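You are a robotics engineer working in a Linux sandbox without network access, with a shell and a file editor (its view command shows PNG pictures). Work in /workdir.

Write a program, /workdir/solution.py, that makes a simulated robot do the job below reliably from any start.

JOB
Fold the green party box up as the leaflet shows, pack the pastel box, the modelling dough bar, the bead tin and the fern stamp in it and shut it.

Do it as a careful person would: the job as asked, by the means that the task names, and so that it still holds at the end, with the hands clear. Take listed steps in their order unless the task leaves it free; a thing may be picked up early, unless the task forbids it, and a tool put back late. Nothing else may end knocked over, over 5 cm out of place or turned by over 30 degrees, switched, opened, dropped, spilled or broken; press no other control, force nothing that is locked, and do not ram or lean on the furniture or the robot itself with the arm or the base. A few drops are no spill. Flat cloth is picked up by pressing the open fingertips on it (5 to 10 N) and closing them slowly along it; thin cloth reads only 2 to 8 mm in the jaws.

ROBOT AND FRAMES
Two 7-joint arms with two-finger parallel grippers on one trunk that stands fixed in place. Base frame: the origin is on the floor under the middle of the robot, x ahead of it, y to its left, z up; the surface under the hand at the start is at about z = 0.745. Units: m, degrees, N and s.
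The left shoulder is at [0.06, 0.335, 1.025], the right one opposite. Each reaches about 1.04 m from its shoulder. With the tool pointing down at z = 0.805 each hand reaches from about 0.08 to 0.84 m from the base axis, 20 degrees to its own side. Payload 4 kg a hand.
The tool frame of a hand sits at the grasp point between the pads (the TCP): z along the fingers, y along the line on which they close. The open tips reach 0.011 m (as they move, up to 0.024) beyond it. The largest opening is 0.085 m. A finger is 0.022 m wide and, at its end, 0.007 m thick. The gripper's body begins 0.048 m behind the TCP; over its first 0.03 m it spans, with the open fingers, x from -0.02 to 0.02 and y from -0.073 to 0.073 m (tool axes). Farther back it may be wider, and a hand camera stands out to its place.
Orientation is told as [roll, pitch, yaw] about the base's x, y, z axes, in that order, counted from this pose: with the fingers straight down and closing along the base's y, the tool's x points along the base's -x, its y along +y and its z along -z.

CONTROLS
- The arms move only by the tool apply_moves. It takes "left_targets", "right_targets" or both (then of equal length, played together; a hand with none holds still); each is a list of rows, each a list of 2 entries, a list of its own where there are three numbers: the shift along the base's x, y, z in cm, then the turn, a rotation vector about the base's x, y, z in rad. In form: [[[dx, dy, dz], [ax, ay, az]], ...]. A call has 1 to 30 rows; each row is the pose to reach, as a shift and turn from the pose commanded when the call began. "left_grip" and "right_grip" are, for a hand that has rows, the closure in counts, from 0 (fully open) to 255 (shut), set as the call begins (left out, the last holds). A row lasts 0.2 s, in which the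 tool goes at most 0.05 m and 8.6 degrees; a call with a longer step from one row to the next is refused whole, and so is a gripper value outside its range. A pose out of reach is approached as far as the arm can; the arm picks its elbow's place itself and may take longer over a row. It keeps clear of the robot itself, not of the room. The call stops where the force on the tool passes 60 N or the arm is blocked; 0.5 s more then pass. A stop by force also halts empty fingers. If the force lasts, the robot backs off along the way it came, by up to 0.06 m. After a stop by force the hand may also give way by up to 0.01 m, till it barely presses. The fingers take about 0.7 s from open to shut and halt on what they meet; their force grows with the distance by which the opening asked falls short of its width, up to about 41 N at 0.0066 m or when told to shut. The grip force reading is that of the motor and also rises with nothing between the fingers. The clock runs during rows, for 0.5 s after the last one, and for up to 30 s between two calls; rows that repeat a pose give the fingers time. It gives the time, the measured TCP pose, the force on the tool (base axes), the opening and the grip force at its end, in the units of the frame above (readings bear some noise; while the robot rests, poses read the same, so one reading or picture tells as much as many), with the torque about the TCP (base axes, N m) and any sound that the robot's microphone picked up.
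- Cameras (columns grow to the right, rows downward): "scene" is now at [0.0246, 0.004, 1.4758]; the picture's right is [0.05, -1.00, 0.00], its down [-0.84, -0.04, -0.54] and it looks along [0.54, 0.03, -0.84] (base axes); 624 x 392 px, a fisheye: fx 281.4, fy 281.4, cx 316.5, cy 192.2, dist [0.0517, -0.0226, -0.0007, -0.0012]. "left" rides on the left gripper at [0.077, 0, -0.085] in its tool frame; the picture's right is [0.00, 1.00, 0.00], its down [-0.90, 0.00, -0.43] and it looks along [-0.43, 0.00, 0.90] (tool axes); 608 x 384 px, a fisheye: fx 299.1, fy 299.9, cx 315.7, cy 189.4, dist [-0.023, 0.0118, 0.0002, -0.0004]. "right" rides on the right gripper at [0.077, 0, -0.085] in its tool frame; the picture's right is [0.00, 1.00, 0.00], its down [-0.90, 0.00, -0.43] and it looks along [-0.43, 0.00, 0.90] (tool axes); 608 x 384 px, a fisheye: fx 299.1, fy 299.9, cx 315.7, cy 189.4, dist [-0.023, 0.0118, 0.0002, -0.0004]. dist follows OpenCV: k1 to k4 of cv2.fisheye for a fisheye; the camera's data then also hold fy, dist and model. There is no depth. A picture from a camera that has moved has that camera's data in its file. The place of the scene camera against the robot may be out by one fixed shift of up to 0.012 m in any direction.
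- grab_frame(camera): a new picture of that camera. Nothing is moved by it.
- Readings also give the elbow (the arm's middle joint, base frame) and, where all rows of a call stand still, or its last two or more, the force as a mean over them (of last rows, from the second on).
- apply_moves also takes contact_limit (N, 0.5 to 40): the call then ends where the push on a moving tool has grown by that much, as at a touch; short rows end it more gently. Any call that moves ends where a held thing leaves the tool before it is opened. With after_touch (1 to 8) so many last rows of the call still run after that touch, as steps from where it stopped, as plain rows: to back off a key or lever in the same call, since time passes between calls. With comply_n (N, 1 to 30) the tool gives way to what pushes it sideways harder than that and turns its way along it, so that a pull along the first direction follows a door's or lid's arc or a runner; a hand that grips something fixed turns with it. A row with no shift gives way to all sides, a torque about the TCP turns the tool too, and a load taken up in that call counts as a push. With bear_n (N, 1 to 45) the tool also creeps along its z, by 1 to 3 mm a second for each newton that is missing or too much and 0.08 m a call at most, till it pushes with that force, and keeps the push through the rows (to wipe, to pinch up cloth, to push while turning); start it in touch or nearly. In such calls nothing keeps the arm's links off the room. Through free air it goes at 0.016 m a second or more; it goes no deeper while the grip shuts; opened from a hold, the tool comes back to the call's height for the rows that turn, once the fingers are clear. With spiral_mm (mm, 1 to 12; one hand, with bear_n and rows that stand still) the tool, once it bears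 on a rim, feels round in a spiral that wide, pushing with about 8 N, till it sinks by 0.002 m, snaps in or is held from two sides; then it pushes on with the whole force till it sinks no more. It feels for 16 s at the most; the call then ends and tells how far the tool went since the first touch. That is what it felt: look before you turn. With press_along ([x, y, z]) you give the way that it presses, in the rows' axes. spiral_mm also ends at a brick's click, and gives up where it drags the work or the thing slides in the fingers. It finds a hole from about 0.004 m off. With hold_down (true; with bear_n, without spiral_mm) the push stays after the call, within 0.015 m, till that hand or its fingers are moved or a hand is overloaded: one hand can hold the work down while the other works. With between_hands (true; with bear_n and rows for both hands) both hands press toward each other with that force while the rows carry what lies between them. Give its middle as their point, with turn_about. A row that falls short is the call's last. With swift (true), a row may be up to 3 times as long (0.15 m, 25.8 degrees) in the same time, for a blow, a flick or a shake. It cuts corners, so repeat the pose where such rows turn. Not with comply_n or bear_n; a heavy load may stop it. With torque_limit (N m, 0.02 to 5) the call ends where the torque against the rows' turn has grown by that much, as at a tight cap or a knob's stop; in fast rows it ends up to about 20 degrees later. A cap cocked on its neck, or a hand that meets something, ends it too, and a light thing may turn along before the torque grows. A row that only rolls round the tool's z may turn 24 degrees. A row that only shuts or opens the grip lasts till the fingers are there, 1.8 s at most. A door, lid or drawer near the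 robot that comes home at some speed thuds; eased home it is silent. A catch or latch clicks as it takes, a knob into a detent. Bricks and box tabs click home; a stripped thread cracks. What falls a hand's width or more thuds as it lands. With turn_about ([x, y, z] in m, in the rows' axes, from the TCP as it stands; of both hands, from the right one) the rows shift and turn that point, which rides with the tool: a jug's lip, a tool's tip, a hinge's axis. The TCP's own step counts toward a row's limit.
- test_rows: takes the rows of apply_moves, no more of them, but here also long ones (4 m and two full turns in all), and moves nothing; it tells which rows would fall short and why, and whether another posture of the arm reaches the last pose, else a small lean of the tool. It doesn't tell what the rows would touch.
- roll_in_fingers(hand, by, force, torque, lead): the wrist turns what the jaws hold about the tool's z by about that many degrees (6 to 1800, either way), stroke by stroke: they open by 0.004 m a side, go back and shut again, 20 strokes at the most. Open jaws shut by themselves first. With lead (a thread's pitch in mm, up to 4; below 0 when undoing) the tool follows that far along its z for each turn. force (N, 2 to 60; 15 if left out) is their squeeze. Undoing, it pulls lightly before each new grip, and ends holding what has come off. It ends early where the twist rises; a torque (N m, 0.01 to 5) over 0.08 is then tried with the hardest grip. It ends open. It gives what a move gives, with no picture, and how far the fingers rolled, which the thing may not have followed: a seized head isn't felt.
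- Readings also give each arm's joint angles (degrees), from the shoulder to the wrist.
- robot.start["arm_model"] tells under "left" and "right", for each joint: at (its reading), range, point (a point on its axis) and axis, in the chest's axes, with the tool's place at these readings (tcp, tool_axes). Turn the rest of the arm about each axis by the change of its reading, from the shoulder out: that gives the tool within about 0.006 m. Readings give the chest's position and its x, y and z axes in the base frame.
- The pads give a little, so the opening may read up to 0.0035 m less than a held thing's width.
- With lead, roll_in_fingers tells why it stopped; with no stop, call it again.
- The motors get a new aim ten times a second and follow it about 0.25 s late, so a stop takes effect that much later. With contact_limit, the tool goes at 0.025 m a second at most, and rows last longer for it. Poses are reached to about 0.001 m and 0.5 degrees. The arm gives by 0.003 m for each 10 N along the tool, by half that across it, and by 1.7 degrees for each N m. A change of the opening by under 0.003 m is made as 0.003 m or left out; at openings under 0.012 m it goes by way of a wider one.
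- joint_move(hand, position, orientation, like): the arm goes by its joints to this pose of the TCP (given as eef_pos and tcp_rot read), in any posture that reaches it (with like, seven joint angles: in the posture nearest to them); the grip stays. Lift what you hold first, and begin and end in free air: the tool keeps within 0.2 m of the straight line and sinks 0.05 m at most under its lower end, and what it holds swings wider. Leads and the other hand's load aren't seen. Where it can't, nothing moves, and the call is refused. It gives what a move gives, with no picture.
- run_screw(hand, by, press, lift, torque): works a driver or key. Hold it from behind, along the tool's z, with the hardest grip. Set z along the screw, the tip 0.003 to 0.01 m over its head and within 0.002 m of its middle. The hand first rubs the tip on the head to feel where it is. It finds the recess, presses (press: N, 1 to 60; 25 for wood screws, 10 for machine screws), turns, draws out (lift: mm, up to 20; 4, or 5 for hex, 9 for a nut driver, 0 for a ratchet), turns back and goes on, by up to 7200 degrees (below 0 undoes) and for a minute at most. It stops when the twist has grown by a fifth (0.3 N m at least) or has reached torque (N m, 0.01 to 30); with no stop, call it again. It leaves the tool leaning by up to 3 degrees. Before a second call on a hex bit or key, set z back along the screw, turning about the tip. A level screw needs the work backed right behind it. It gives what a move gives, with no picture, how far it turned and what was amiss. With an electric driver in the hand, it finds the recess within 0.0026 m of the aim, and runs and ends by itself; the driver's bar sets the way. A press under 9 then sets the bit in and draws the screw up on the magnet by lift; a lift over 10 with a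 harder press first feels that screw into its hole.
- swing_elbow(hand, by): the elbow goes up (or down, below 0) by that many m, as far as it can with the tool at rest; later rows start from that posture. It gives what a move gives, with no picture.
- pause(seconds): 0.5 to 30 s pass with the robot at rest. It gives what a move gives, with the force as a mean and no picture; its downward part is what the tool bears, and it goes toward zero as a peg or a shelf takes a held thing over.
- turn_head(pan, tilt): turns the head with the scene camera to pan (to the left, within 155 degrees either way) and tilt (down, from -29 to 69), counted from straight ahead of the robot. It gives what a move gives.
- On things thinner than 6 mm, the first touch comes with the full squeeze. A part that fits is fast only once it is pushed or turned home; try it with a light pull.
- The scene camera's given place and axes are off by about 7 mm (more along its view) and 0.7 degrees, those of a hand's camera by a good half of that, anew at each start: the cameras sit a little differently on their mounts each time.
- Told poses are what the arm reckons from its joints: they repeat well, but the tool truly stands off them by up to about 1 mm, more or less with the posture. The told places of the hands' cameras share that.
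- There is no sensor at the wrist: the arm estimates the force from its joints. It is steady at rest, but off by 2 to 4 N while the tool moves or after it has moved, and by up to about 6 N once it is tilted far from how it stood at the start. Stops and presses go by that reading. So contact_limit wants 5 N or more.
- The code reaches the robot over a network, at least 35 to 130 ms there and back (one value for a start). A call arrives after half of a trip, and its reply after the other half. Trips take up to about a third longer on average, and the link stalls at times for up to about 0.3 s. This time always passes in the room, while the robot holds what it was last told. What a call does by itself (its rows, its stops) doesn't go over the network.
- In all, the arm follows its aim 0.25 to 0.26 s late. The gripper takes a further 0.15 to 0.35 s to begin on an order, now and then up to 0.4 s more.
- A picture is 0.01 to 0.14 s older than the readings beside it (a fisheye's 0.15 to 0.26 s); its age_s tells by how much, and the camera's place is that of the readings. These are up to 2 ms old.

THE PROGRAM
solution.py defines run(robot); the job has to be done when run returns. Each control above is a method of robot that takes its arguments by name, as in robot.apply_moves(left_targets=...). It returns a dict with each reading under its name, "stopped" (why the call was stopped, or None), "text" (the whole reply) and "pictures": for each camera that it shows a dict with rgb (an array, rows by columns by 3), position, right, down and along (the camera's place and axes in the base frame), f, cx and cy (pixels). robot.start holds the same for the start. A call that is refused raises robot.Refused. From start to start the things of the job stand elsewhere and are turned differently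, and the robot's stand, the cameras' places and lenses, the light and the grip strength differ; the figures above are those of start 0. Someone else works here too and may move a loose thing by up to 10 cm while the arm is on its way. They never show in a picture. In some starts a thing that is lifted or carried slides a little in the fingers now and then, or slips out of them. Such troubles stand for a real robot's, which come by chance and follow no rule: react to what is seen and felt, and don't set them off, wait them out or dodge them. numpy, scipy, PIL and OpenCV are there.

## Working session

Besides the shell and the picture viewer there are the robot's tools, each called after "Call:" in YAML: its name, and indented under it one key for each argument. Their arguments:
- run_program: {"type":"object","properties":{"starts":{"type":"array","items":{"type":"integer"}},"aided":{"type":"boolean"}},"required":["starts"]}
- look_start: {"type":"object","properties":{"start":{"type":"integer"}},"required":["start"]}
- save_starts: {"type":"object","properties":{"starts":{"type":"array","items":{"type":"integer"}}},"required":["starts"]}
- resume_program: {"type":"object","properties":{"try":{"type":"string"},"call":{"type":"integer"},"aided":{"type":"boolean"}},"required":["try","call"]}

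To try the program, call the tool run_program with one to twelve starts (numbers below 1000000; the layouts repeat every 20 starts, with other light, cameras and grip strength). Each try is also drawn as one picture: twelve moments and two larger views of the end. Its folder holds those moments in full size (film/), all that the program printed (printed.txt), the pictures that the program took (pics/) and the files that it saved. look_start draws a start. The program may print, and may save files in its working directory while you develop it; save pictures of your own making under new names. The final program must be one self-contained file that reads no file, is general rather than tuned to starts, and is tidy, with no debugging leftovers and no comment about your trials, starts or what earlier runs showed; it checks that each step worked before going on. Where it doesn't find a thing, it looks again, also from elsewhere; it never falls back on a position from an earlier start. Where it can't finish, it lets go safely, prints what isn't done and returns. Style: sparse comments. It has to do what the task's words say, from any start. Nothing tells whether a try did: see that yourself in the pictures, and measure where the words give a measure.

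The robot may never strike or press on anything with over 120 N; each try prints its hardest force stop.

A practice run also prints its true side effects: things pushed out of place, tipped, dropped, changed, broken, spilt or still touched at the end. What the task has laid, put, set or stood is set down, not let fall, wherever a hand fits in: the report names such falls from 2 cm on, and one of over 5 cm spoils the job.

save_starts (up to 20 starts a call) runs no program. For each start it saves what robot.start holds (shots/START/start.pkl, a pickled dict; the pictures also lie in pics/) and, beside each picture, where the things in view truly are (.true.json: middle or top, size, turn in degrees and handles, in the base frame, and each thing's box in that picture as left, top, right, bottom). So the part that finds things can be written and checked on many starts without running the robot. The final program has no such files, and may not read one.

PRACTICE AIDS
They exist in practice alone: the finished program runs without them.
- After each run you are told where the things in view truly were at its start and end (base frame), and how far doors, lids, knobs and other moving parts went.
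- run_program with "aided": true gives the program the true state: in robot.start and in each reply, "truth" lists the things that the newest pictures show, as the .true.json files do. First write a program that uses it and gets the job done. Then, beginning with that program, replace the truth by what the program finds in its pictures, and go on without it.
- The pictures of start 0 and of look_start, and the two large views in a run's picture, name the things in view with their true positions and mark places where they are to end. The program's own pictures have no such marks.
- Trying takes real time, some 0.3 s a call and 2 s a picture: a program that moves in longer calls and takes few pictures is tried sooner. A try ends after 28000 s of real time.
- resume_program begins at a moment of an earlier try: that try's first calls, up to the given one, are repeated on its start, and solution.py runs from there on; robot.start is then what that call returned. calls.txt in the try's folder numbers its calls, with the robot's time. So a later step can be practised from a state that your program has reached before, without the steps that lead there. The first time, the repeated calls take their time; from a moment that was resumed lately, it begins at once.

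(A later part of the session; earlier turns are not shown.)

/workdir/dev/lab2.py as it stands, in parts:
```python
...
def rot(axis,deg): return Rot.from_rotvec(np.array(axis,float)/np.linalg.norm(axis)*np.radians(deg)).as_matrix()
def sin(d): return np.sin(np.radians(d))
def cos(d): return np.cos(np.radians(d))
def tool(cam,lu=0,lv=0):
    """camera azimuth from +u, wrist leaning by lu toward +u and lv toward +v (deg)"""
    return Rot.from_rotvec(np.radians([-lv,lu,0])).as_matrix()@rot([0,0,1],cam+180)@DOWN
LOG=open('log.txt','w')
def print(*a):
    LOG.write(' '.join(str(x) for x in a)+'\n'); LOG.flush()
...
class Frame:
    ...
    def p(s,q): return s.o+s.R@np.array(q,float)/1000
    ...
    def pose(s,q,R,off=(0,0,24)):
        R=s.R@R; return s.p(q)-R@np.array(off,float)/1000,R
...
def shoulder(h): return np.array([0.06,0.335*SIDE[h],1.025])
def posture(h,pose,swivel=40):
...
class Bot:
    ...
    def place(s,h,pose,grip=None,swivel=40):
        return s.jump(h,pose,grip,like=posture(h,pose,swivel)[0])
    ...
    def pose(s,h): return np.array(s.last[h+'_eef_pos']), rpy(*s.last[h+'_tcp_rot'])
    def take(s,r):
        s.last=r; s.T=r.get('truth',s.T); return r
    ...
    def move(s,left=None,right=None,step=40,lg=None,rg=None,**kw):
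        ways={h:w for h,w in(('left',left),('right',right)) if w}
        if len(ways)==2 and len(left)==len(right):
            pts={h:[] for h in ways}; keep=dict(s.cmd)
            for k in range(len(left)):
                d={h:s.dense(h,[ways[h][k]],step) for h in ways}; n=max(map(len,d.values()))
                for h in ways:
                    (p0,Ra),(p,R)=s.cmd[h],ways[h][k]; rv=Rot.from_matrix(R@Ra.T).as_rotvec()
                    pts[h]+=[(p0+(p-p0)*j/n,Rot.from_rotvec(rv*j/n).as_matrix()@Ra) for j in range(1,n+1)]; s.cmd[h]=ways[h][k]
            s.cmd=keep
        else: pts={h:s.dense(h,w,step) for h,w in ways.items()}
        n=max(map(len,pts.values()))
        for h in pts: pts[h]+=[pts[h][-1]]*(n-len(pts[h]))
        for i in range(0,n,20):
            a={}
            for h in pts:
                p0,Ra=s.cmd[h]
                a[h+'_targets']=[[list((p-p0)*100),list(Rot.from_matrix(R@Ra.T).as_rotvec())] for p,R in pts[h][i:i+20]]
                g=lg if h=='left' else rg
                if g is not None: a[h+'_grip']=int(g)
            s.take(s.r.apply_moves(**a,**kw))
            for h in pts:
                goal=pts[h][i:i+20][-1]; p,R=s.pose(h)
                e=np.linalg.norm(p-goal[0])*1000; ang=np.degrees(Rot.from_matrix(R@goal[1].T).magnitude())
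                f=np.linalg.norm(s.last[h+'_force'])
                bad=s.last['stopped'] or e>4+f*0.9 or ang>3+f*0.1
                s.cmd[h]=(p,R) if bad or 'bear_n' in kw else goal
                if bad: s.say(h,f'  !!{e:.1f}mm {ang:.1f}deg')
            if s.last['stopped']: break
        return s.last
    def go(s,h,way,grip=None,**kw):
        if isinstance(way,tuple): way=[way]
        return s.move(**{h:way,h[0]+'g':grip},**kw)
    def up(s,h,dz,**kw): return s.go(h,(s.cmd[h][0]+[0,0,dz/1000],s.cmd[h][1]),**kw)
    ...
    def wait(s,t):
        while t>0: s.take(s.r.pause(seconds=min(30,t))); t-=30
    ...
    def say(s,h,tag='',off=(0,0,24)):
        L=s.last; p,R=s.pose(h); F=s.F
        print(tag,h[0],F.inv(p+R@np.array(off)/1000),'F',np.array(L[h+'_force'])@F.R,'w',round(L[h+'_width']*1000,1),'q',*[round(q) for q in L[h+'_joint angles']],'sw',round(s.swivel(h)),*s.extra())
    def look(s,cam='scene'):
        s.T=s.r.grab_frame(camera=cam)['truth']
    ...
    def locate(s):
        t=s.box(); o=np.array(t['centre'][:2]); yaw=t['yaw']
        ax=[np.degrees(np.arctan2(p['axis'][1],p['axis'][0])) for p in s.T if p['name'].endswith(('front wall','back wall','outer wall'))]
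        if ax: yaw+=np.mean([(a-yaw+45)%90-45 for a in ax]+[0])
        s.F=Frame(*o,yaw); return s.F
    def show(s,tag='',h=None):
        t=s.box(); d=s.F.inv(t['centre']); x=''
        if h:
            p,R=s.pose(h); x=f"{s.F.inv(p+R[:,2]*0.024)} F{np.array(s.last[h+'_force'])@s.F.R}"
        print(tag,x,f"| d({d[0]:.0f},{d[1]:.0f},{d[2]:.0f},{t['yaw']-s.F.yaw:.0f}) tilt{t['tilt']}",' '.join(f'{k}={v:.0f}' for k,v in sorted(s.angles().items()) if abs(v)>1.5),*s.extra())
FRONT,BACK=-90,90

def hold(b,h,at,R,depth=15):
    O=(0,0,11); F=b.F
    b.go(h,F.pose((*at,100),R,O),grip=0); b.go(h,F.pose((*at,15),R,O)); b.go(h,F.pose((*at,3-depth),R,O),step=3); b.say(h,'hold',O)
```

View /workdir/pics/a.png

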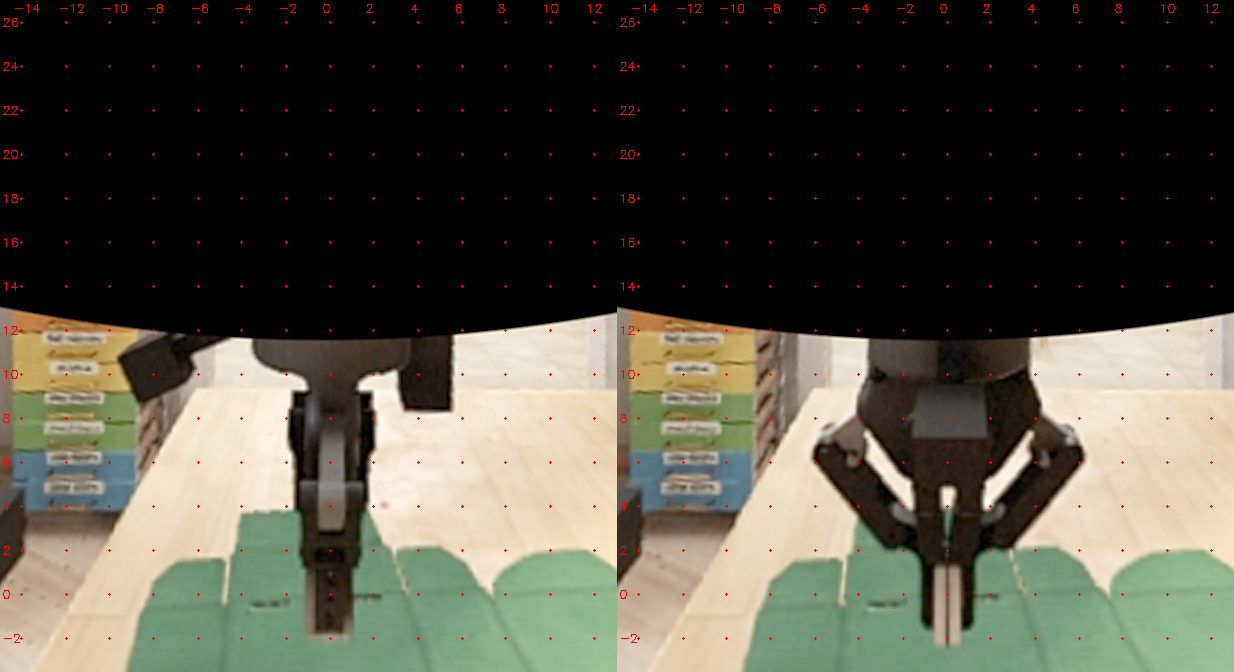

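```bash
cd /workdir
cat > dev/steps.py <<'E'
S=(-11,0,24)
def break_back(b):
    F=b.locate(); R=tool(FRONT)
    b.place('left',F.pose((-40,88,150),tool(BACK)))
    b.place('right',F.pose((40,-130,120),R,S),grip=255)
    hold(b,'left',(-40,88),tool(BACK),13)
    b.look()
    for k in range(3):
        F=b.locate()
        b.go('right',[F.pose((40,-128,60),R,S),F.pose((40,-128,15),R,S)]); b.go('right',[F.pose((40,-128,-1.5),R,S),F.pose((40,-119.5+8,-1.5),R,S)],step=3); b.say('right')
        arc=lambda t:F.pose((40,61.5-(173-min(t,12)/3)*cos(t),175*sin(t)-1.5),R,S)
        b.go('right',[arc(t) for t in range(2,26,2)],step=10); b.show(24,'right')
        if b.A['B']>12: break
        b.go('right',F.pose((40,-128,80),R,S))
    b.go('right',[arc(t) for t in range(28,66,4)],step=15); b.show(64,'right')
    b.go('right',[arc(t) for t in range(60,20,-5)],step=15); b.show('down','right')
    b.go('right',F.pose((40,-150,90),R,S),step=10)
    b.up('left',30,step=5); b.up('left',200); b.look(); F=b.locate(); b.show('broken')
def raise_back(b,holds=(20,)):
    F=b.F; R=tool(BACK); L=230.5
    b.go('left',F.pose((0,280,200),tool(BACK)),grip=255)
    hold(b,'right',(10,-38),tool(FRONT,0,-32)); F=b.locate(); b.look(); b.show()
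    def arc(t,r,lean=0): return F.pose((0,61.5+r*cos(t)+1.5*sin(t),r*sin(t)+1.5),tool(BACK,0,lean),S)
    t0=b.A['B']
    def edge(t,over,lean=0): return F.pose((0,61.5+(L-1)*cos(t),L*sin(t)),tool(BACK,0,lean),(-11,0,24-over))
    b.go('left',[F.pose((0,295,170),R,S),F.pose((0,295,L*sin(t0)-30),R,S)]); b.go('left',edge(t0,30),step=5); b.show('push','left')
    b.go('left',[edge(t,30-(t-t0)*0.3) for t in np.linspace(t0,45,6)],step=10); b.show(45,'left')
    b.go('left',[edge(t,22,(t-45)*0.7) for t in (50,55,60,65)],step=10); b.show(65,'left')
    b.go('left',[edge(t,22,(t-45)*0.7) for t in (70,75,80,85)],step=10); b.show(85,'left')
    if b.A['B']<50: return
    for k,w in enumerate(holds):
        b.go('left',[arc(86,200,30),arc(86,120,30)],step=15); b.show('slide','left')
        b.go('left',[arc(86,46,30)],step=15); b.show('slide','left')
        for t in (100,110,120,126,132):
            b.go('left',[arc(t-3,46,max(0,30-(t-89))),arc(t,46,max(0,30-(t-86)))],step=5); b.show(t,'left')
        b.wait(w); b.show('held %d'%w,'left')
        b.go('left',[arc(t,46,max(0,min(45,116-t))) for t in range(125,60,-10)],step=8); b.show('back','left')
        b.go('left',[F.pose((0,130,60),tool(BACK,0,40),S),F.pose((0,180,200),tool(BACK,0,10),S)]); b.show('free')
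        b.wait(10); b.show('free 10')
def raise_front(b,holds=(20,)):
    R=tool(FRONT)
    b.up('right',30,step=8); b.go('right',b.F.pose((40,-130,120),R,S),grip=255)
    b.go('left',[b.F.pose((-200,150,250),tool(BACK)),b.F.pose((-250,0,250),tool(BACK)),b.F.pose((-150,-20,200),tool(180,-25,0))]); b.say('left')
    F=b.locate(); hold(b,'left',(-55,-10),tool(180,-28,0),18); b.look()
    for k in range(3):
        F=b.locate(); push=13+3*k
        b.go('right',[F.pose((45,-128,60),R,S),F.pose((45,-128,15),R,S)]); b.go('right',[F.pose((45,-128,-1.5),R,S),F.pose((45,-119.5+push,-1.5),R,S)],step=3); b.say('right'); b.show()
        arc=lambda t:F.pose((45,-61.5-(58-push)*cos(t),(58-0.3*push)*sin(t)-1.5),R,S)
        b.go('right',[arc(t) for t in range(3,42,3)],step=5); b.show(39,'right')
        if b.A['F']>20: break
        b.go('right',F.pose((45,-128,80),R,S))
    F=b.locate()
    arc=lambda t,r:F.pose((45,-61.5-r*cos(t)-1.5*sin(t),r*sin(t)+1.5),R,S)
    b.go('right',[arc(50,50),arc(60,48),arc(75,46),arc(90,46)],step=5); b.show(90,'right')
    for w in holds:
        b.go('right',[arc(t,46) for t in (100,110,120,128,133)],step=5); b.show(133,'right')
        b.wait(w); b.show('held %d'%w,'right')
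        b.go('right',[arc(t,46) for t in (120,105,90)]+[F.pose((45,-110,46),R,S)],step=8); b.show('free')
        b.wait(10); b.show('free 10')
        b.go('right',arc(90,46),step=8)
    b.go('right',F.pose((45,-110,46),R,S),step=8)
E
cat dev/lab2.py dev/steps.py > solution.py; cat >> solution.py <<'E'
def run(robot):
    b=Bot(robot)
    break_back(b)
    if b.A['B']<10: return
    raise_back(b,(20,))
    raise_front(b,(5,15,40,120))
    b.look(); b.show()
E
```

```text
(no output)
```

Call:
run_program:
  starts: [19]
  aided: true

```text
start 19: the program ran to its end; ended at 407 s after 81 calls; force stops 0; side effects: party box is still touched; picture: runs/019_start19/film.png
truly, at the start (base frame, m): green party box middle [0.453, 0.192, 0.746], turned -84.0 degrees; pastel box middle [0.511, -0.138, 0.762], turned -13.0 degrees; green party box inside top [0.457, 0.193, 0.748], turned -84.0 degrees; modelling dough bar middle [0.599, -0.16, 0.763], turned -20.0 degrees; bead tin middle [0.483, -0.226, 0.762], turned -21.0 degrees; fern stamp middle [0.572, -0.252, 0.763], turned -10.0 degrees; green party box right back ear middle [0.555, 0.08, 0.746], turned to 0.0 degrees (shut 90.0, open 0.0); green party box back wall middle [0.543, 0.202, 0.746], turned to -0.0 degrees (shut 90.0, open 0.0); green party box right outer wall middle [0.467, 0.065, 0.746], turned to 0.0 degrees (shut 90.0, open 0.0); green party box right wall top middle [0.471, 0.032, 0.746], turned to 0.0 degrees (shut 90.0, open 0.0); green party box right lid wing middle [0.645, 0.104, 0.746], turned to 0.0 degrees (shut 90.0, open 0.0); green party box lid middle [0.632, 0.212, 0.746], turned to -0.0 degrees (shut 90.0, open 0.0); green party box right inner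 wall middle [0.474, 0.0, 0.746], turned to 0.0 degrees (shut 90.0, open 0.0); green party box right front ear middle [0.377, 0.061, 0.746], turned to -0.0 degrees (shut 90.0, open 0.0); green party box front wall middle [0.363, 0.182, 0.746], turned to 0.0 degrees (shut 90.0, open 0.0); green party box left back ear middle [0.528, 0.324, 0.746], turned to 0.0 degrees (shut 90.0, open 0.0)
truly, at the end (base frame, m): green party box middle [0.48, 0.223, 0.746], turned -59.0 degrees; pastel box middle [0.511, -0.138, 0.762], turned -13.0 degrees; green party box inside top [0.483, 0.225, 0.748], turned -59.0 degrees; modelling dough bar middle [0.599, -0.16, 0.763], turned -20.0 degrees; bead tin middle [0.483, -0.226, 0.762], turned -21.0 degrees; fern stamp middle [0.572, -0.252, 0.763], turned -10.0 degrees; green party box front wall middle [0.407, 0.178, 0.763], turned to 33.6 degrees (shut 90.0, open 0.0); green party box left outer wall middle [0.413, 0.332, 0.747], turned to 0.3 degrees (shut 90.0, open 0.0); green party box left front ear middle [0.344, 0.283, 0.762], turned to -0.0 degrees (shut 90.0, open 0.0); green party box back wall middle [0.541, 0.26, 0.775], turned to 71.3 degrees (shut 90.0, open 0.0); green party box left wall top middle [0.396, 0.36, 0.747], turned to -0.1 degrees (shut 90.0, open 0.0); green party box left back ear middle [0.477, 0.364, 0.773], turned to -0.0 degrees (shut 90.0, open 0.0); green party box right front ear middle [0.471, 0.074, 0.762], turned to -0.0 degrees (shut 90.0, open 0.0); green party box left inner wall middle [0.379, 0.388, 0.747], turned to -0.0 degrees (shut 90.0, open 0.0); green party box lid middle [0.565, 0.275, 0.859], turned to 0.2 degrees (shut 90.0, open 0.0); green party box left lid wing middle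 [0.509, 0.368, 0.861], turned to 0.1 degrees (shut 90.0, open 0.0)
truly, parts that move: green party box right back ear turns from 90 (shut) to 0 (open) degrees: 0 at the start, 0 to 0.2 on the way, -0 at the end; green party box back wall turns from 90 (shut) to 0 (open) degrees: -0 at the start, -0 to 129.9 on the way, 71.3 at the end; green party box right outer wall turns from 90 (shut) to 0 (open) degrees: 0 at the start, 0 to 1.9 on the way, 0 at the end; green party box right wall top turns from 90 (shut) to 0 (open) degrees: 0 at the start, -0.1 to 0 on the way, -0.1 at the end; green party box right lid wing turns from 90 (shut) to 0 (open) degrees: 0 at the start, 0 to 0.2 on the way, 0.2 at the end; green party box lid turns from 90 (shut) to 0 (open) degrees: -0 at the start, -1.5 to 9.2 on the way, 0.2 at the end; green party box right inner wall turns from 90 (shut) to 0 (open) degrees: 0 at the start, 0 to 0 on the way, -0 at the end; green party box right front ear turns from 90 (shut) to 0 (open) degrees: -0 at the start, -0.1 to -0 on the way, -0 at the end
```

```bash
cd /workdir; ./L
```

```text
/workdir/runs/019_start19/
hold l [-39.9  89.    2.2] F [-3.3 -6.9 28.6] w 86.0 q -16 55 -44 98 50 49 -58 sw 36
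 r [  39.8 -129.5    0.4] F [  2.9 -12.1   7. ] w 0.0 q 35 60 -48 84 48 58 92 sw 41
24 [  40.3 -103.6   70. ] F[-0.6 -1.6 -0.4] | d(1,4,2,1) tilt0 
 r [  39.  -131.3    0.5] F [  1.5 -12.1   8.2] w 0.0 q 35 60 -47 84 47 58 94 sw 40
24 [  40.8 -114.    68.8] F[  3.6 -15.6   2.6] | d(1,6,22,1) tilt19 B=19 F=10 lo=2 ro=2
64 [ 39.6 -27.1 161.8] F[ 2.1 -8.8  7.6] | d(0,34,55,1) tilt60 B=60 F=10 lo=3
down [  39.7 -102.8   72.4] F[-0.7 -0.4  2. ] | d(0,11,32,1) tilt30 B=30 F=2 lo=3 ro=2
  !!10.9mm 0.3deg l [-40.9  85.1  -3.9] F [-0.4  0.3  0.2] w 85.3 q -16 54 -45 98 49 50 -57 sw 36 stopped in row 5 (left hand): the held thing left the tool; the commanded pose is now the measured one
broken  | d(0,0,24,-0) tilt21 B=21
hold r [  7.8 -37.1   8.1] F [ 7.2 -5.2 30.7] w 86.0 q 52 57 -28 90 80 50 60 sw 24
  | d(0,0,1,-0) tilt0 B=21
  !!123.6mm 0.3deg l [  0.1 299.  177.1] F [ 1.7 -1.1  0.9] w 0.0 q 8 72 -44 1 43 107 -17 sw 82
push [ -0.8 292.3  58. ] F[ 3.8 10.2  3.7] | d(0,0,1,-0) tilt0 B=20
45 [ -0.6 235.4 140.4] F[0.6 2.8 1.4] | d(0,0,1,-0) tilt0 B=42 L=5
65 [  0.1 163.6 184.7] F[0.2 1.3 1.7] | d(0,0,1,-0) tilt0 B=58 L=9 T=2
85 [ -0.6  81.3 204.6] F[ 0.8  0.6 -0.2] | d(0,0,1,-0) tilt0 B=81 L=9 T=2
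slide [  0.   81.6 115.6] F[3.9 0.3 2.9] | d(0,0,1,-0) tilt0 B=82 L=6
slide [-1.  80.7 53.6] F[-1.5  6.1 21.9] | d(0,0,1,-0) tilt0 B=81
100 [-0.8 67.1 42.7] F[0.7 3.8 0. ] | d(0,0,1,-0) tilt0 B=98
110 [-0.7 60.1 42.6] F[ 2.8  5.4 -1.6] | d(0,0,1,-0) tilt0 B=108
120 [-0.7 52.6 40.7] F[-0.6  5.4  1.6] | d(-1,0,1,-0) tilt0 B=119
126 [-0.6 48.6 38.6] F[1.9 4.5 2.5] | d(-1,0,1,-0) tilt0 B=124
132 [-1.  45.4 36.6] F[-0.1  4.3  2.9] | d(-1,0,1,-0) tilt0 B=130
held 20 [-1.3 45.3 36.5] F[-0.4  4.1  3. ] | d(-1,0,1,-0) tilt0 B=130
back [-0.  89.6 35.4] F[ 0.9 -2.   0. ] | d(-1,0,1,-0) tilt0 B=74
  !!191.3mm 33.7deg l [-0.1 89.4 35. ] F [ 0.9 -2.   0. ] w 0.0 q 3 82 -24 24 8 118 -23 sw 27
free  | d(-1,0,1,-0) tilt0 B=74
free 10  | d(-1,0,1,-0) tilt0 B=74
 l [-149.9  -19.6  201.1] F [0.  2.2 1.5] w 0.0 q -36 16 -15 110 -23 62 -65 sw 5
hold l [-54.7  -9.8   6.9] F [-2.3 -6.4 55.7] w 86.0 q -28 45 -25 124 -36 18 -55 sw 19
 r [  44.7 -129.9    0.4] F [  3.7 -21.9   9.1] w 0.0 q 33 60 -48 85 48 58 96 sw 41
  | d(-1,1,1,0) tilt0 B=74
39 [  45.9 -117.7   31.4] F[  4.6 -17.4   4.9] | d(-1,4,1,1) tilt0 B=73 F=33
90 [ 45.2 -85.1  52. ] F[  7.  -22.2  13.1] | d(-5,10,1,5) tilt0 B=73 F=64
133 [ 44.9 -52.4  35.5] F[  5.6 -19.9   6.7] | d(-23,30,1,19) tilt0 B=72 F=64
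held 5 [ 45.7 -51.5  34.3] F[  5.2 -18.2   5. ] | d(-24,31,1,20) tilt0 B=72 F=62
free  | d(-24,31,1,20) tilt0 B=72 F=34
free 10  | d(-24,31,1,20) tilt0 B=72 F=34
133 [ 44.8 -41.1  34.5] F[-0.1 -0.4  1.2] | d(-25,30,1,20) tilt0 B=72 F=34
held 15 [ 44.7 -41.2  34.8] F[-0.1 -0.3  1.3] | d(-25,30,1,20) tilt0 B=71 F=34
free  | d(-24,30,1,20) tilt0 B=71 F=34
free 10  | d(-24,30,1,20) tilt0 B=71 F=34
133 [ 44.7 -40.8  34.7] F[ 0.8 -1.8  2.7] | d(-24,30,1,20) tilt0 B=71 F=34
held 40 [ 44.8 -41.   34.9] F[ 0.7 -1.6  2.8] | d(-24,29,1,20) tilt0 B=71 F=34
free  | d(-24,29,1,20) tilt0 B=71 F=34
free 10  | d(-24,29,1,20) tilt0 B=71 F=34
133 [ 44.7 -41.4  34.9] F[-0.5 -1.6  1.7] | d(-24,29,1,20) tilt0 B=71 F=34
held 120 [ 44.7 -40.9  34.7] F[ 0.1 -1.5  1.6] | d(-24,28,1,20) tilt0 B=71 F=34
free  | d(-24,28,1,20) tilt0 B=71 F=34
free 10  | d(-24,28,1,20) tilt0 B=71 F=34
  | d(-24,28,1,20) tilt0 B=71 F=34
```

```bash
cd /workdir
cat > dev/geo.py <<'E'
import sys,cv2
exec(open('/workdir/dev/lab2.py').read().replace("LOG=open('log.txt','w')","LOG=sys.stdout"))
from scipy.spatial import cKDTree
def sym(p): return p+[(-u,v) for u,v in p[::-1]]
def mir(p): return [(-u,v) for u,v in p]
P={'base':(None,None,sym([(98.3,-61.5),(98.3,61.5)])),
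 'F':('base',((0,-61.5),(-1,0)),sym([(95,-119.5),(95,-61.5)])),
 'B':('base',((0,61.5),(1,0)),sym([(95,61.5),(95,120.5)])),
 'L':('B',((0,120.5),(1,0)),sym([(87.3,120.5),(87.3,240.5)])),
 'T':('L',((0,240.5),(1,0)),sym([(82,240.5),(82,275),(77,287),(65,292)]))}
for s,k in(('r',1),('l',-1)):
    m=(lambda p:p) if k>0 else mir
    ear=[(95,64),(152,64),(152,101),(128,115),(95,117)]
    P[s+'be']=('B',((95*k,0),(0,-k)),m(ear)); P[s+'fe']=('F',((95*k,0),(0,-k)),m([(u,-v) for u,v in ear]))
    P[s+'o']=('base',((98.3*k,0),(0,-k)),m([(98.3,-61.5),(157.5,-61.5),(157.5,61.5),(98.3,61.5)]))
    P[s+'t']=(s+'o',((157.5*k,0),(0,-k)),m([(157.5,-58),(164.7,-58),(164.7,58),(157.5,58)]))
    P[s+'i']=(s+'t',((164.7*k,0),(0,-k)),m([(164.7,-58),(221,-55),(221,55),(164.7,58)]))
    P[s+'w']=('L',((87.3*k,0),(0,-k)),m([(87.3,122),(100,126),(112,136),(125,154),(136,175),(136,214),(87.3,231)]))
def frames(A):
    T={}
    for n,(par,h,poly) in P.items():
        if par is None: T[n]=(np.eye(3),np.array([0,0,1.5])); continue
        R,t=T[par]; o=np.array([*h[0],0.]); D=rot([*h[1],0],A.get(n,0))
        T[n]=(R@D,R@(o-D@o)+t)
    return T
def box(x0,x1,y0,y1,z0,z1,d=3):
    g=np.stack(np.meshgrid(*[np.linspace(a,b,max(2,int((b-a)/d)+1)) for a,b in((x0,x1),(y0,y1),(z0,z1))]),-1).reshape(-1,3)
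    return g[(g==g.min(0)).any(1)|(g==g.max(0)).any(1)]
def link(a,b,r,hx):
    return np.vstack([box(-hx,hx,y-r,y+r,z-r*.7,z+r*.7,4) for y,z in np.linspace(a,b,12)])
def tipz(w): return np.interp(w,[0,20,42,64,85],[24,23.8,22,17.8,11])
def gripper(w):
    t=tipz(w); h=w/2; parts={}
    ky,kz=np.interp(w,[0,42,85],[56,62,63]),np.interp(w,[0,42,85],[-66,-72,-78])
    for k in(1,-1):
        f=lambda g:g*[1,k,1]
        parts['pad%+d'%k]=f(box(-11,11,h,h+6.5,t-37,t,2))
        parts['fing%+d'%k]=f(np.vstack([box(-8,8,h+6.5,h+13,t-40,t-6),box(-13,13,h+2,h+31,t-54,t-44)]))
        parts['knu%+d'%k]=f(np.vstack([link((h+25,t-50),(ky,kz),7,13),link((h+7,t-48),(12,-75),5,13),link((ky,kz),(32,-90),7,13),link(((h+7)*.7+3.6,(t-48)*.7-22),(12,-75),5,19)]))
    a=np.linspace(0,6.28,48)
    cyl=lambda r,z0,z1:np.array([(r*np.cos(q),r*np.sin(q),z) for q in a for z in np.arange(z0,z1,6)])
    parts['palm']=box(-19,19,-36,36,-95,-50,5)
    parts['body']=np.vstack([cyl(37,-150,-95),cyl(47,-330,-150)])
    parts['cam']=np.vstack([box(66,96,-14,14,-116,-87),box(36,70,-12,12,-125,-112)]); parts['block']=box(-57,-32,-16,16,-135,-84)
    return parts
def world(pose,w): return {n:g@pose[1].T+pose[0] for n,g in gripper(w).items()}
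def bp(q,R,off=(0,0,24)): return np.array(q,float)-R@np.array(off,float),R
def pdist(pts,poly):
    poly=np.array(poly,float); q=pts[:,:2]; d=np.full(len(q),1e9); ins=np.zeros(len(q),bool)
    for a,b in zip(poly,np.roll(poly,-1,0)):
        e=b-a; t=np.clip((q-a)@e/(e@e),0,1); d=np.minimum(d,np.linalg.norm(q-a-t[:,None]*e,axis=1))
        ins^=((a[1]>q[:,1])!=(b[1]>q[:,1]))&(q[:,0]<a[0]+(q[:,1]-a[1])*e[0]/(e[1]+1e-12))
    z=np.abs(pts[:,2])-1.5
    return np.where(ins,z,np.hypot(d,np.maximum(z,0)))
FR=[Frame(.45,.13,-90),Frame(.45,.25,-90),Frame(.45,.33,-75)]
def chk(tag,A,lim=6,sw=40,**hands):
    T=frames(A); out=[]; W={}
    for h,(pose,w) in hands.items():
        W[h]=world(pose,w); s=[]
        for n,(R,t) in T.items():
            d={k:pdist((g-t)@R,P[n][2]).min() for k,g in W[h].items()}
            s+=[f'{n}/{k}:{v:.0f}' for k,v in d.items() if v<lim and not(n=='base' and k[:3] in('pad','fin'))]
        s+=[f'table/{k}:{g[:,2].min():.0f}' for k,g in W[h].items() if g[:,2].min()<lim+3 and k[:3] not in('pad','fin')]
        for F in FR:
            wp=(F.p(pose[0]),F.R@pose[1]); q,_=posture(h,wp,sw); n=np.linalg.norm(wp[0]-.3095*wp[1][:,2]-shoulder(h))
            if n>.728 or q[3]>142 or q[5]>113 or abs(q[6])>170: s.append(f'[y{F.o[1]} d={n:.3f} q4={q[3]:.0f} q6={q[5]:.0f} q7={q[6]:.0f}]')
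        out.append(h[0]+': '+' '.join(s))
    if len(W)==2:
        a,b=[np.vstack(list(x.values())) for x in W.values()]; out.append('hands %.0f'%cKDTree(a).query(b)[0].min())
    print(tag,'|',' | '.join(out))
def draw(A,views=((0,89),(0,5),(90,5),(-35,30)),s=1.1,size=400,centre=(0,0,70),**hands):
    T=frames(A); ims=[]
    for az,el in views:
        V=(rot([0,0,1],az)@rot([1,0,0],90-el)).T; im=np.full((size,size,3),255,np.uint8)
        pr=lambda X:(((X-centre)@V.T)[:,:2]*[s,-s]+size/2).astype(np.int32)
        for (h,(pose,w)),c in zip(hands.items(),((200,60,60),(60,60,200))):
            for g in world(pose,w).values():
                for x,y in pr(g):
                    if 0<=x<size and 0<=y<size: im[y,x]=c
        for n,(R,t) in T.items(): cv2.polylines(im,[pr(np.c_[P[n][2],np.zeros(len(P[n][2]))]@R.T+t)],True,(0,140,0),1,cv2.LINE_AA)
        ims.append(im)
    return np.hstack(ims)
S=(-11,0,24); O=(0,0,11)
E
cat > /tmp/t.py <<'E'
exec(open('/workdir/dev/geo.py').read())
H=(bp((10,-38,3),tool(FRONT,0,-32),O),85)
for t,l in((90,30),(110,15),(130,0),(138,0)):
    chk(t,dict(B=t,F=25),right=H,left=(bp((0,61.5+72*cos(t)+1.5*sin(t),72*sin(t)+1.5),tool(BACK,0,l),S),0))
H=(bp((-45,8,3),tool(FRONT),O),85)
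for t,lu,lv in((0,0,0),(60,0,0),(90,15,-20),(130,15,-20)):
    r=58 if t<70 else 46
    chk(t,dict(B=80,F=t),left=H,right=(bp((35,-61.5-r*cos(t)-1.5*sin(t),r*sin(t)+1.5),tool(FRONT,lu,lv),S),0))
E
python3 /tmp/t.py
```

```text
90 | r:  | l: L/pad+1:-0 L/fing+1:6 L/pad-1:-0 L/fing-1:6 | hands 111
110 | r:  | l: L/pad+1:-0 L/fing+1:6 L/pad-1:-0 L/fing-1:6 | hands 87
130 | r: L/block:0 T/body:3 T/block:-1 | l: L/pad+1:-1 L/fing+1:6 L/pad-1:-1 L/fing-1:6 | hands 36
138 | r: L/body:-1 L/block:-1 T/body:-1 T/block:-1 | l: L/pad+1:-1 L/fing+1:6 L/pad-1:-1 L/fing-1:6 | hands 26
0 | l: lo/pad+1:4 | r: F/pad+1:-2 F/fing+1:5 F/pad-1:-2 F/fing-1:5 | hands 30
60 | l: lo/pad+1:4 | r: F/pad+1:1 F/pad-1:1 | hands 7
90 | l: lo/pad+1:4 | r: F/pad+1:-0 F/fing+1:5 F/pad-1:-0 F/fing-1:4 | hands 29
130 | l: lo/pad+1:4 | r: F/pad+1:-1 F/pad-1:-1 F/fing-1:3 | hands 26
```

```bash
cd /workdir; sed -n 18,32p runs/019_start19/calls.txt; python3 - <<'E'
s=open('dev/lab2.py').read()
old=s[s.index("        for i in range(0,n,20):"):s.index("    def go(s,h,way")]
new='''        i=0
        while i<n:
            a={}
            for h in pts:
                p0,Ra=s.cmd[h]
                a[h+'_targets']=[[list((p-p0)*100),list(Rot.from_matrix(R@Ra.T).as_rotvec())] for p,R in pts[h][i:i+20]]
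                g=lg if h=='left' else rg
                if g is not None: a[h+'_grip']=int(g)
            s.take(s.r.apply_moves(**a,**kw))
            if s.last['stopped'] and 'left the tool' in s.last['stopped']:
                for h in pts: s.cmd[h]=s.pose(h)
                k=i+int(s.last['stopped'].split('row ')[1].split()[0].strip(':'))-1
                print('  (left the tool)')
                return s.move(**{h:pts[h][k:] for h in pts},step=step,**kw)
            bad=False
            for h in pts:
                goal=pts[h][i:i+20][-1]; p,R=s.pose(h)
                e=np.linalg.norm(p-goal[0])*1000; ang=np.degrees(Rot.from_matrix(R@goal[1].T).magnitude())
                f=np.linalg.norm(s.last[h+'_force'])
                off=s.last['stopped'] or e>5+f*0.9 or ang>3+f*0.1
                s.cmd[h]=(p,R) if off or 'bear_n' in kw else goal
                if off: s.say(h,f'  !!{e:.1f}mm {ang:.1f}deg'); bad=True
            if bad: break
            i+=20
        return s.last
'''
s=s.replace(old,new)
s=s[:s.index("def hold(b")]+'''def hold(b,h,at,R,force=30,high=100):
    O=(0,0,11); F=b.F
    b.go(h,[F.pose((*at,high),R,O),F.pose((*at,18),R,O)],grip=0); z=-3
    for k in range(4):
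        b.go(h,F.pose((*at,z),R,O),step=4); f=b.last[h+'_force'][2]
        if f>force-4: break
        z-=(force-f)/3.5
    b.say(h,'hold %.0f'%z,O)
'''
open('dev/lab2.py','w').write(s)
s=open('dev/steps.py').read()
s=s[:s.index("def raise_back")].replace("hold(b,'left',(-40,88),tool(BACK),13)","hold(b,'left',(-40,88),tool(BACK))")+'''def raise_back(b,holds=((130,20),)):
    F=b.F; R=tool(BACK); L=230.5
    b.go('left',F.pose((0,250,160),tool(BACK)),grip=255)
    hold(b,'right',(10,-40),tool(FRONT,0,-32)); F=b.locate(); b.look(); b.show()
    def arc(t,r,lean=0): return F.pose((0,61.5+r*cos(t)+1.5*sin(t),r*sin(t)+1.5),tool(BACK,0,lean),S)
    def edge(t,over,lean=0): return F.pose((0,61.5+(L-1)*cos(t),L*sin(t)),tool(BACK,0,lean),(-11,0,24-over))
    for k,(top,w) in enumerate(holds):
        t0=b.A['B']
        b.go('left',[F.pose((0,61.5+L*cos(t0-6)+8,L*sin(t0)+30),tool(BACK,0,-5),S),F.pose((0,61.5+L*cos(t0-6)+8,L*sin(t0)-30),R,S)])
        b.go('left',[edge(t,30-(t-t0)*0.15,max(0,t-45)*0.7) for t in np.arange(t0,88,4)],step=10); b.show(85,'left')
        if b.A['B']<50: return
        b.go('left',[arc(88,200,30),arc(88,72,30)],step=15); b.show('slide','left')
        for t in (110,top-5,top):
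            b.go('left',[arc(t-3,72,max(0,30-(t-91))),arc(t,72,max(0,30-(t-88)))],step=5); b.show(t,'left')
        b.wait(w); b.show('held %d'%w,'left')
        b.go('left',[arc(t,72,max(0,120-t)) for t in range(125,90,-10)]+[F.pose((0,125,150),tool(BACK,0,15),S),F.pose((0,160,250),R,S)],step=12); b.show('free')
        b.wait(20); b.show('free 20')
def raise_front(b,holds=((130,20),)):
    R=tool(FRONT); F=b.F
    b.up('right',30,step=8); b.go('right',F.pose((35,-135,120),R,S),grip=255)
    b.go('left',[F.pose((-45,100,270),tool(BACK)),F.pose((-45,0,270),tool(0)),F.pose((-45,0,220),tool(FRONT))]); b.say('left')
    F=b.locate(); hold(b,'left',(-45,8),R,35); b.look()
    for k in range(3):
        F=b.locate(); push=13+3*k
        b.go('right',[F.pose((35,-128,60),R,S),F.pose((35,-128,15),R,S)]); b.go('right',[F.pose((35,-128,-1.5),R,S),F.pose((35,-119.5+push,-1.5),R,S)],step=3); b.say('right'); b.show()
        arc=lambda t:F.pose((35,-61.5-(58-push)*cos(t),(58-0.3*push)*sin(t)-1.5),R,S)
        b.go('right',[arc(t) for t in range(3,52,3)],step=5); b.show(51,'right')
        if b.A['F']>20: break
        b.go('right',F.pose((35,-128,80),R,S))
    F=b.locate()
    arc=lambda t,r:F.pose((35,-61.5-r*cos(t)-1.5*sin(t),r*sin(t)+1.5),tool(FRONT,15,-20),S)
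    b.go('right',[F.pose((35,-125,45),R,S),F.pose((35,-125,8),tool(FRONT,15,-20),S)],step=10); b.show('off','right')
    b.go('right',[F.pose((35,-108,8),tool(FRONT,15,-20),S),arc(40,46),arc(50,46),arc(60,46),arc(75,46),arc(90,46)],step=5); b.show(90,'right')
    for top,w in holds:
        b.go('right',[arc(t,46) for t in np.linspace(100,top,5)],step=5); b.show(top,'right')
        b.wait(w); b.show('held %d'%w,'right')
        b.go('right',[arc(t,46) for t in (120,105,90)]+[F.pose((35,-110,46),tool(FRONT,15,-20),S)],step=8); b.show('free')
        b.wait(10); b.show('free 10')
        b.go('right',arc(90,46),step=8)
    b.go('right',F.pose((35,-110,46),R,S),step=8)
'''
open('dev/steps.py','w').write(s)
E
cat dev/lab2.py dev/steps.py > solution.py; cat >> solution.py <<'E'
def run(robot):
    b=Bot(robot)
    break_back(b)
    if b.A['B']<10: return
    raise_back(b,((131,90),(141,30)))
    raise_front(b,((133,3),(133,12),(133,45),(143,30)))
    b.look(); b.show()
E
```

```text
18 45.5 s apply_moves
19 46.9 s apply_moves
20 48.9 s apply_moves
21 49.0 s grab_frame
22 51.2 s apply_moves
23 53.0 s apply_moves
24 54.2 s apply_moves
25 56.9 s apply_moves
26 57.0 s grab_frame
27 58.7 s apply_moves
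28 63.3 s apply_moves
29 65.0 s apply_moves
30 69.6 s apply_moves
31 72.0 s apply_moves
32 74.7 s apply_moves
```

Call:
run_program:
  starts: [19]
  aided: true

```text
start 19: the program ran to its end; ended at 496 s after 102 calls; force stops 0; side effects: party box is still touched; picture: runs/020_start19/film.png
truly, at the start (base frame, m): green party box middle [0.453, 0.192, 0.746], turned -84.0 degrees; pastel box middle [0.511, -0.138, 0.762], turned -13.0 degrees; green party box inside top [0.457, 0.193, 0.748], turned -84.0 degrees; modelling dough bar middle [0.599, -0.16, 0.763], turned -20.0 degrees; bead tin middle [0.483, -0.226, 0.762], turned -21.0 degrees; fern stamp middle [0.572, -0.252, 0.763], turned -10.0 degrees; green party box right back ear middle [0.555, 0.08, 0.746], turned to 0.0 degrees (shut 90.0, open 0.0); green party box back wall middle [0.543, 0.202, 0.746], turned to -0.0 degrees (shut 90.0, open 0.0); green party box right outer wall middle [0.467, 0.065, 0.746], turned to 0.0 degrees (shut 90.0, open 0.0); green party box right wall top middle [0.471, 0.032, 0.746], turned to 0.0 degrees (shut 90.0, open 0.0); green party box right lid wing middle [0.645, 0.104, 0.746], turned to 0.0 degrees (shut 90.0, open 0.0); green party box lid middle [0.632, 0.212, 0.746], turned to -0.0 degrees (shut 90.0, open 0.0); green party box right inner wall middle [0.474, 0.0, 0.746], turned to 0.0 degrees (shut 90.0, open 0.0); green party box right front ear middle [0.377, 0.061, 0.746], turned to -0.0 degrees (shut 90.0, open 0.0); green party box front wall middle [0.363, 0.182, 0.746], turned to 0.0 degrees (shut 90.0, open 0.0); green party box left back ear middle [0.528, 0.324, 0.746], turned to 0.0 degrees (shut 90.0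, open 0.0)
truly, at the end (base frame, m): green party box middle [0.475, 0.191, 0.746], turned -73.0 degrees; pastel box middle [0.511, -0.138, 0.762], turned -13.0 degrees; green party box inside top [0.479, 0.192, 0.748], turned -73.0 degrees; modelling dough bar middle [0.599, -0.16, 0.763], turned -20.0 degrees; bead tin middle [0.483, -0.226, 0.762], turned -21.0 degrees; fern stamp middle [0.572, -0.252, 0.763], turned -10.0 degrees; green party box front wall middle [0.389, 0.164, 0.747], turned to 0.2 degrees (shut 90.0, open 0.0); green party box left outer wall middle [0.437, 0.313, 0.747], turned to 0.1 degrees (shut 90.0, open 0.0); green party box back wall middle [0.54, 0.211, 0.775], turned to 77.0 degrees (shut 90.0, open 0.0); green party box left back ear middle [0.504, 0.328, 0.774], turned to -0.8 degrees (shut 90.0, open 0.0); green party box left wall top middle [0.427, 0.344, 0.747], turned to -0.1 degrees (shut 90.0, open 0.0); green party box right front ear middle [0.426, 0.047, 0.747], turned to 0.0 degrees (shut 90.0, open 0.0); green party box left front ear middle [0.353, 0.281, 0.747], turned to 0.0 degrees (shut 90.0, open 0.0); green party box lid middle [0.559, 0.217, 0.862], turned to 0.2 degrees (shut 90.0, open 0.0); green party box left inner wall middle [0.417, 0.375, 0.747], turned to -0.0 degrees (shut 90.0, open 0.0); green party box left lid wing middle [0.527, 0.321, 0.864], turned to 0.1 degrees (shut 90.0, open 0.0)
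truly, parts that move: green party box right back ear turns from 90 (shut) to 0 (open) degrees: 0 at the start, -7 to 0.3 on the way, -0.8 at the end; green party box back wall turns from 90 (shut) to 0 (open) degrees: -0 at the start, -0 to 138.1 on the way, 77 at the end; green party box right outer wall turns from 90 (shut) to 0 (open) degrees: 0 at the start, 0 to 1.8 on the way, 0 at the end; green party box right wall top turns from 90 (shut) to 0 (open) degrees: 0 at the start, 0 to 0 on the way, -0 at the end; green party box right lid wing turns from 90 (shut) to 0 (open) degrees: 0 at the start, 0 to 0.3 on the way, 0.2 at the end; green party box lid turns from 90 (shut) to 0 (open) degrees: -0 at the start, -11.8 to 8.9 on the way, 0.2 at the end; green party box right inner wall turns from 90 (shut) to 0 (open) degrees: 0 at the start, 0 to 0 on the way, -0 at the end; green party box right front ear turns from 90 (shut) to 0 (open) degrees: -0 at the start, -0.1 to 0.1 on the way, 0 at the end
```

```bash
cd /workdir; ./L
```

```text
/workdir/runs/020_start19/
hold -10 l [-39.8  87.8   1.8] F [-2.2 -6.  29.2] w 86.0 q -16 55 -45 98 50 49 -58 sw 36
 r [  40.4 -128.3    0.4] F [  2.6 -12.4   6.3] w 0.0 q 35 60 -48 84 48 59 92 sw 41
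24 [  40.3 -103.    70.3] F[-0.3 -2.1 -2.2] | d(1,4,2,1) tilt0 
 r [  39.2 -131.3    0.3] F [  2.  -15.4   7.9] w 0.0 q 35 60 -47 84 47 58 94 sw 40
24 [  41.2 -112.3   69.4] F[  4.3 -14.3   2.7] | d(1,8,22,1) tilt20 B=20 F=9 lo=2 ro=2
64 [ 39.4 -24.5 158.8] F[-0.1 -3.5  1.8] | d(1,37,56,2) tilt61 B=61 F=8 lo=3
down [  40.3 -101.6   72.5] F[ 0.1 -1.6  2.2] | d(2,12,32,2) tilt30 B=30 F=2 lo=3 ro=2
  (left the tool)
broken  | d(0,0,24,-1) tilt22 B=21
hold -10 r [  8.9 -38.6   8.1] F [ 6.2 -4.7 27.4] w 86.0 q 52 57 -28 90 80 50 60 sw 24
  | d(0,0,1,-0) tilt0 B=22
85 [ -0.3  79.4 206.9] F[ 1.   0.9 -0.2] | d(-1,0,1,-0) tilt0 B=81 L=9 T=2
slide [-0.  75.2 67.4] F[2.  1.5 1.5] | d(-1,0,1,-0) tilt0 B=87 L=3
110 [-0.4 49.9 68.1] F[0.6 3.2 0.3] | d(-1,0,1,-0) tilt0 B=109 L=3
126 [ 0.2 31.3 59.6] F[2.3 4.  4. ] | d(-1,0,1,-0) tilt0 B=126 L=3
131 [ 0.1 27.6 56.9] F[1.1 3.4 4.2] | d(-1,0,1,-0) tilt0 B=130
held 90 [-0.6 27.8 56.8] F[0.3 3.6 4.4] | d(-2,0,1,1) tilt0 B=130
free  | d(-2,0,1,-0) tilt0 B=74
free 20  | d(-2,0,1,-0) tilt0 B=74
85 [ -0.6  73.9 200. ] F[1.2 1.2 0.5] | d(-2,0,1,-0) tilt0 B=89
slide [-0.1 75.2 69.2] F[-0.9 -0.2 -0.1] | d(-2,0,1,-0) tilt0 B=88 L=2
110 [-0.3 49.1 68.4] F[3.1 2.5 0.5] | d(-2,0,1,-0) tilt0 B=110 L=2
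136 [ 0.4 25.3 54.4] F[1.6 7.9 3.4] | d(-2,0,1,-0) tilt0 B=134 L=-7
141 [ 0.1 23.3 52.4] F[1.5 9.2 9.6] | d(-2,0,1,-0) tilt0 B=137 L=-11 lbe=-4 rbe=-4
held 30 [-0.2 22.4 51.6] F[1.1 7.9 9. ] | d(-2,0,1,-0) tilt0 B=138 L=-12 lbe=-7 rbe=-7
free  | d(-2,0,1,-0) tilt0 B=80
free 20  | d(-2,0,1,-0) tilt0 B=80
  (left the tool)
 l [-45.   -0.3 220.3] F [2.7 0.2 1.5] w 0.0 q -32 59 -104 97 57 98 100 sw 79
hold -13 l [-44.7   8.6   2.2] F [-6.2 -5.  34.3] w 85.5 q -30 79 -84 112 82 80 90 sw 79
 r [  34.6 -127.5    0.3] F [  2.5 -16.3   7.1] w 0.0 q 35 60 -47 83 47 59 96 sw 41
  | d(0,3,1,1) tilt0 B=79
51 [  35.3 -101.1   41. ] F[-0.4 -0.9  0.1] | d(1,5,1,1) tilt0 B=79
 r [  34.9 -126.2    0.5] F [  4.1 -19.2   7.9] w 0.0 q 34 60 -47 82 47 59 99 sw 41
  | d(-0,4,1,2) tilt0 B=78
51 [ 34.8 -99.3  40.4] F[-0.8 -0.9 -2.3] | d(0,7,1,3) tilt0 B=78
 r [  33.8 -124.4    0.6] F [  4.1 -19.9  10. ] w 0.0 q 33 61 -48 81 48 60 103 sw 42
  | d(0,5,1,2) tilt0 B=78
51 [ 35.6 -97.3  39.6] F[-0.8 -1.3 -1. ] | d(1,9,1,4) tilt0 B=77
off [  34.6 -135.6    5. ] F[0.4 1.2 2.2] | d(0,0,1,-0) tilt0 B=77
90 [ 34.4 -73.7  42.8] F[-0.4 -0.7 -0.1] | d(-0,-1,1,-0) tilt0 B=77
133 [ 34.  -42.1  32.4] F[ 1.  -0.2 -0.4] | d(-0,-1,1,-0) tilt0 B=77
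held 3 [ 34.  -42.1  32.2] F[ 1.  -0.2 -0.4] | d(-0,-1,1,-0) tilt0 B=77
free  | d(-0,-1,1,-0) tilt0 B=77
free 10  | d(-0,-1,1,-0) tilt0 B=77
133 [ 35.  -41.7  31.5] F[-1.6  0.2  0.1] | d(-0,-1,1,-0) tilt0 B=77
held 12 [ 34.9 -42.1  31.6] F[-1.7  0.2  0.2] | d(1,-1,1,-0) tilt0 B=77
free  | d(0,-2,1,-0) tilt0 B=77
free 10  | d(0,-2,1,-0) tilt0 B=77
133 [ 34.5 -41.2  31.6] F[-0.6 -0.6 -0.9] | d(0,-2,1,-0) tilt0 B=77
held 45 [ 34.5 -41.7  31.7] F[-0.5 -0.9 -0.6] | d(1,-3,1,-0) tilt0 B=77
free  | d(1,-3,1,-0) tilt0 B=77
free 10  | d(1,-3,1,-0) tilt0 B=77
143 [ 34.  -36.8  25.7] F[-0.8 -0.4  1.5] | d(1,-3,1,-0) tilt0 B=77
held 30 [ 34.3 -36.   25.9] F[-0.1 -1.3  0.8] | d(1,-3,1,-0) tilt0 B=77
free  | d(1,-3,1,-0) tilt0 B=77
free 10  | d(1,-3,1,-0) tilt0 B=77
  | d(1,-3,1,-0) tilt0 B=77
```

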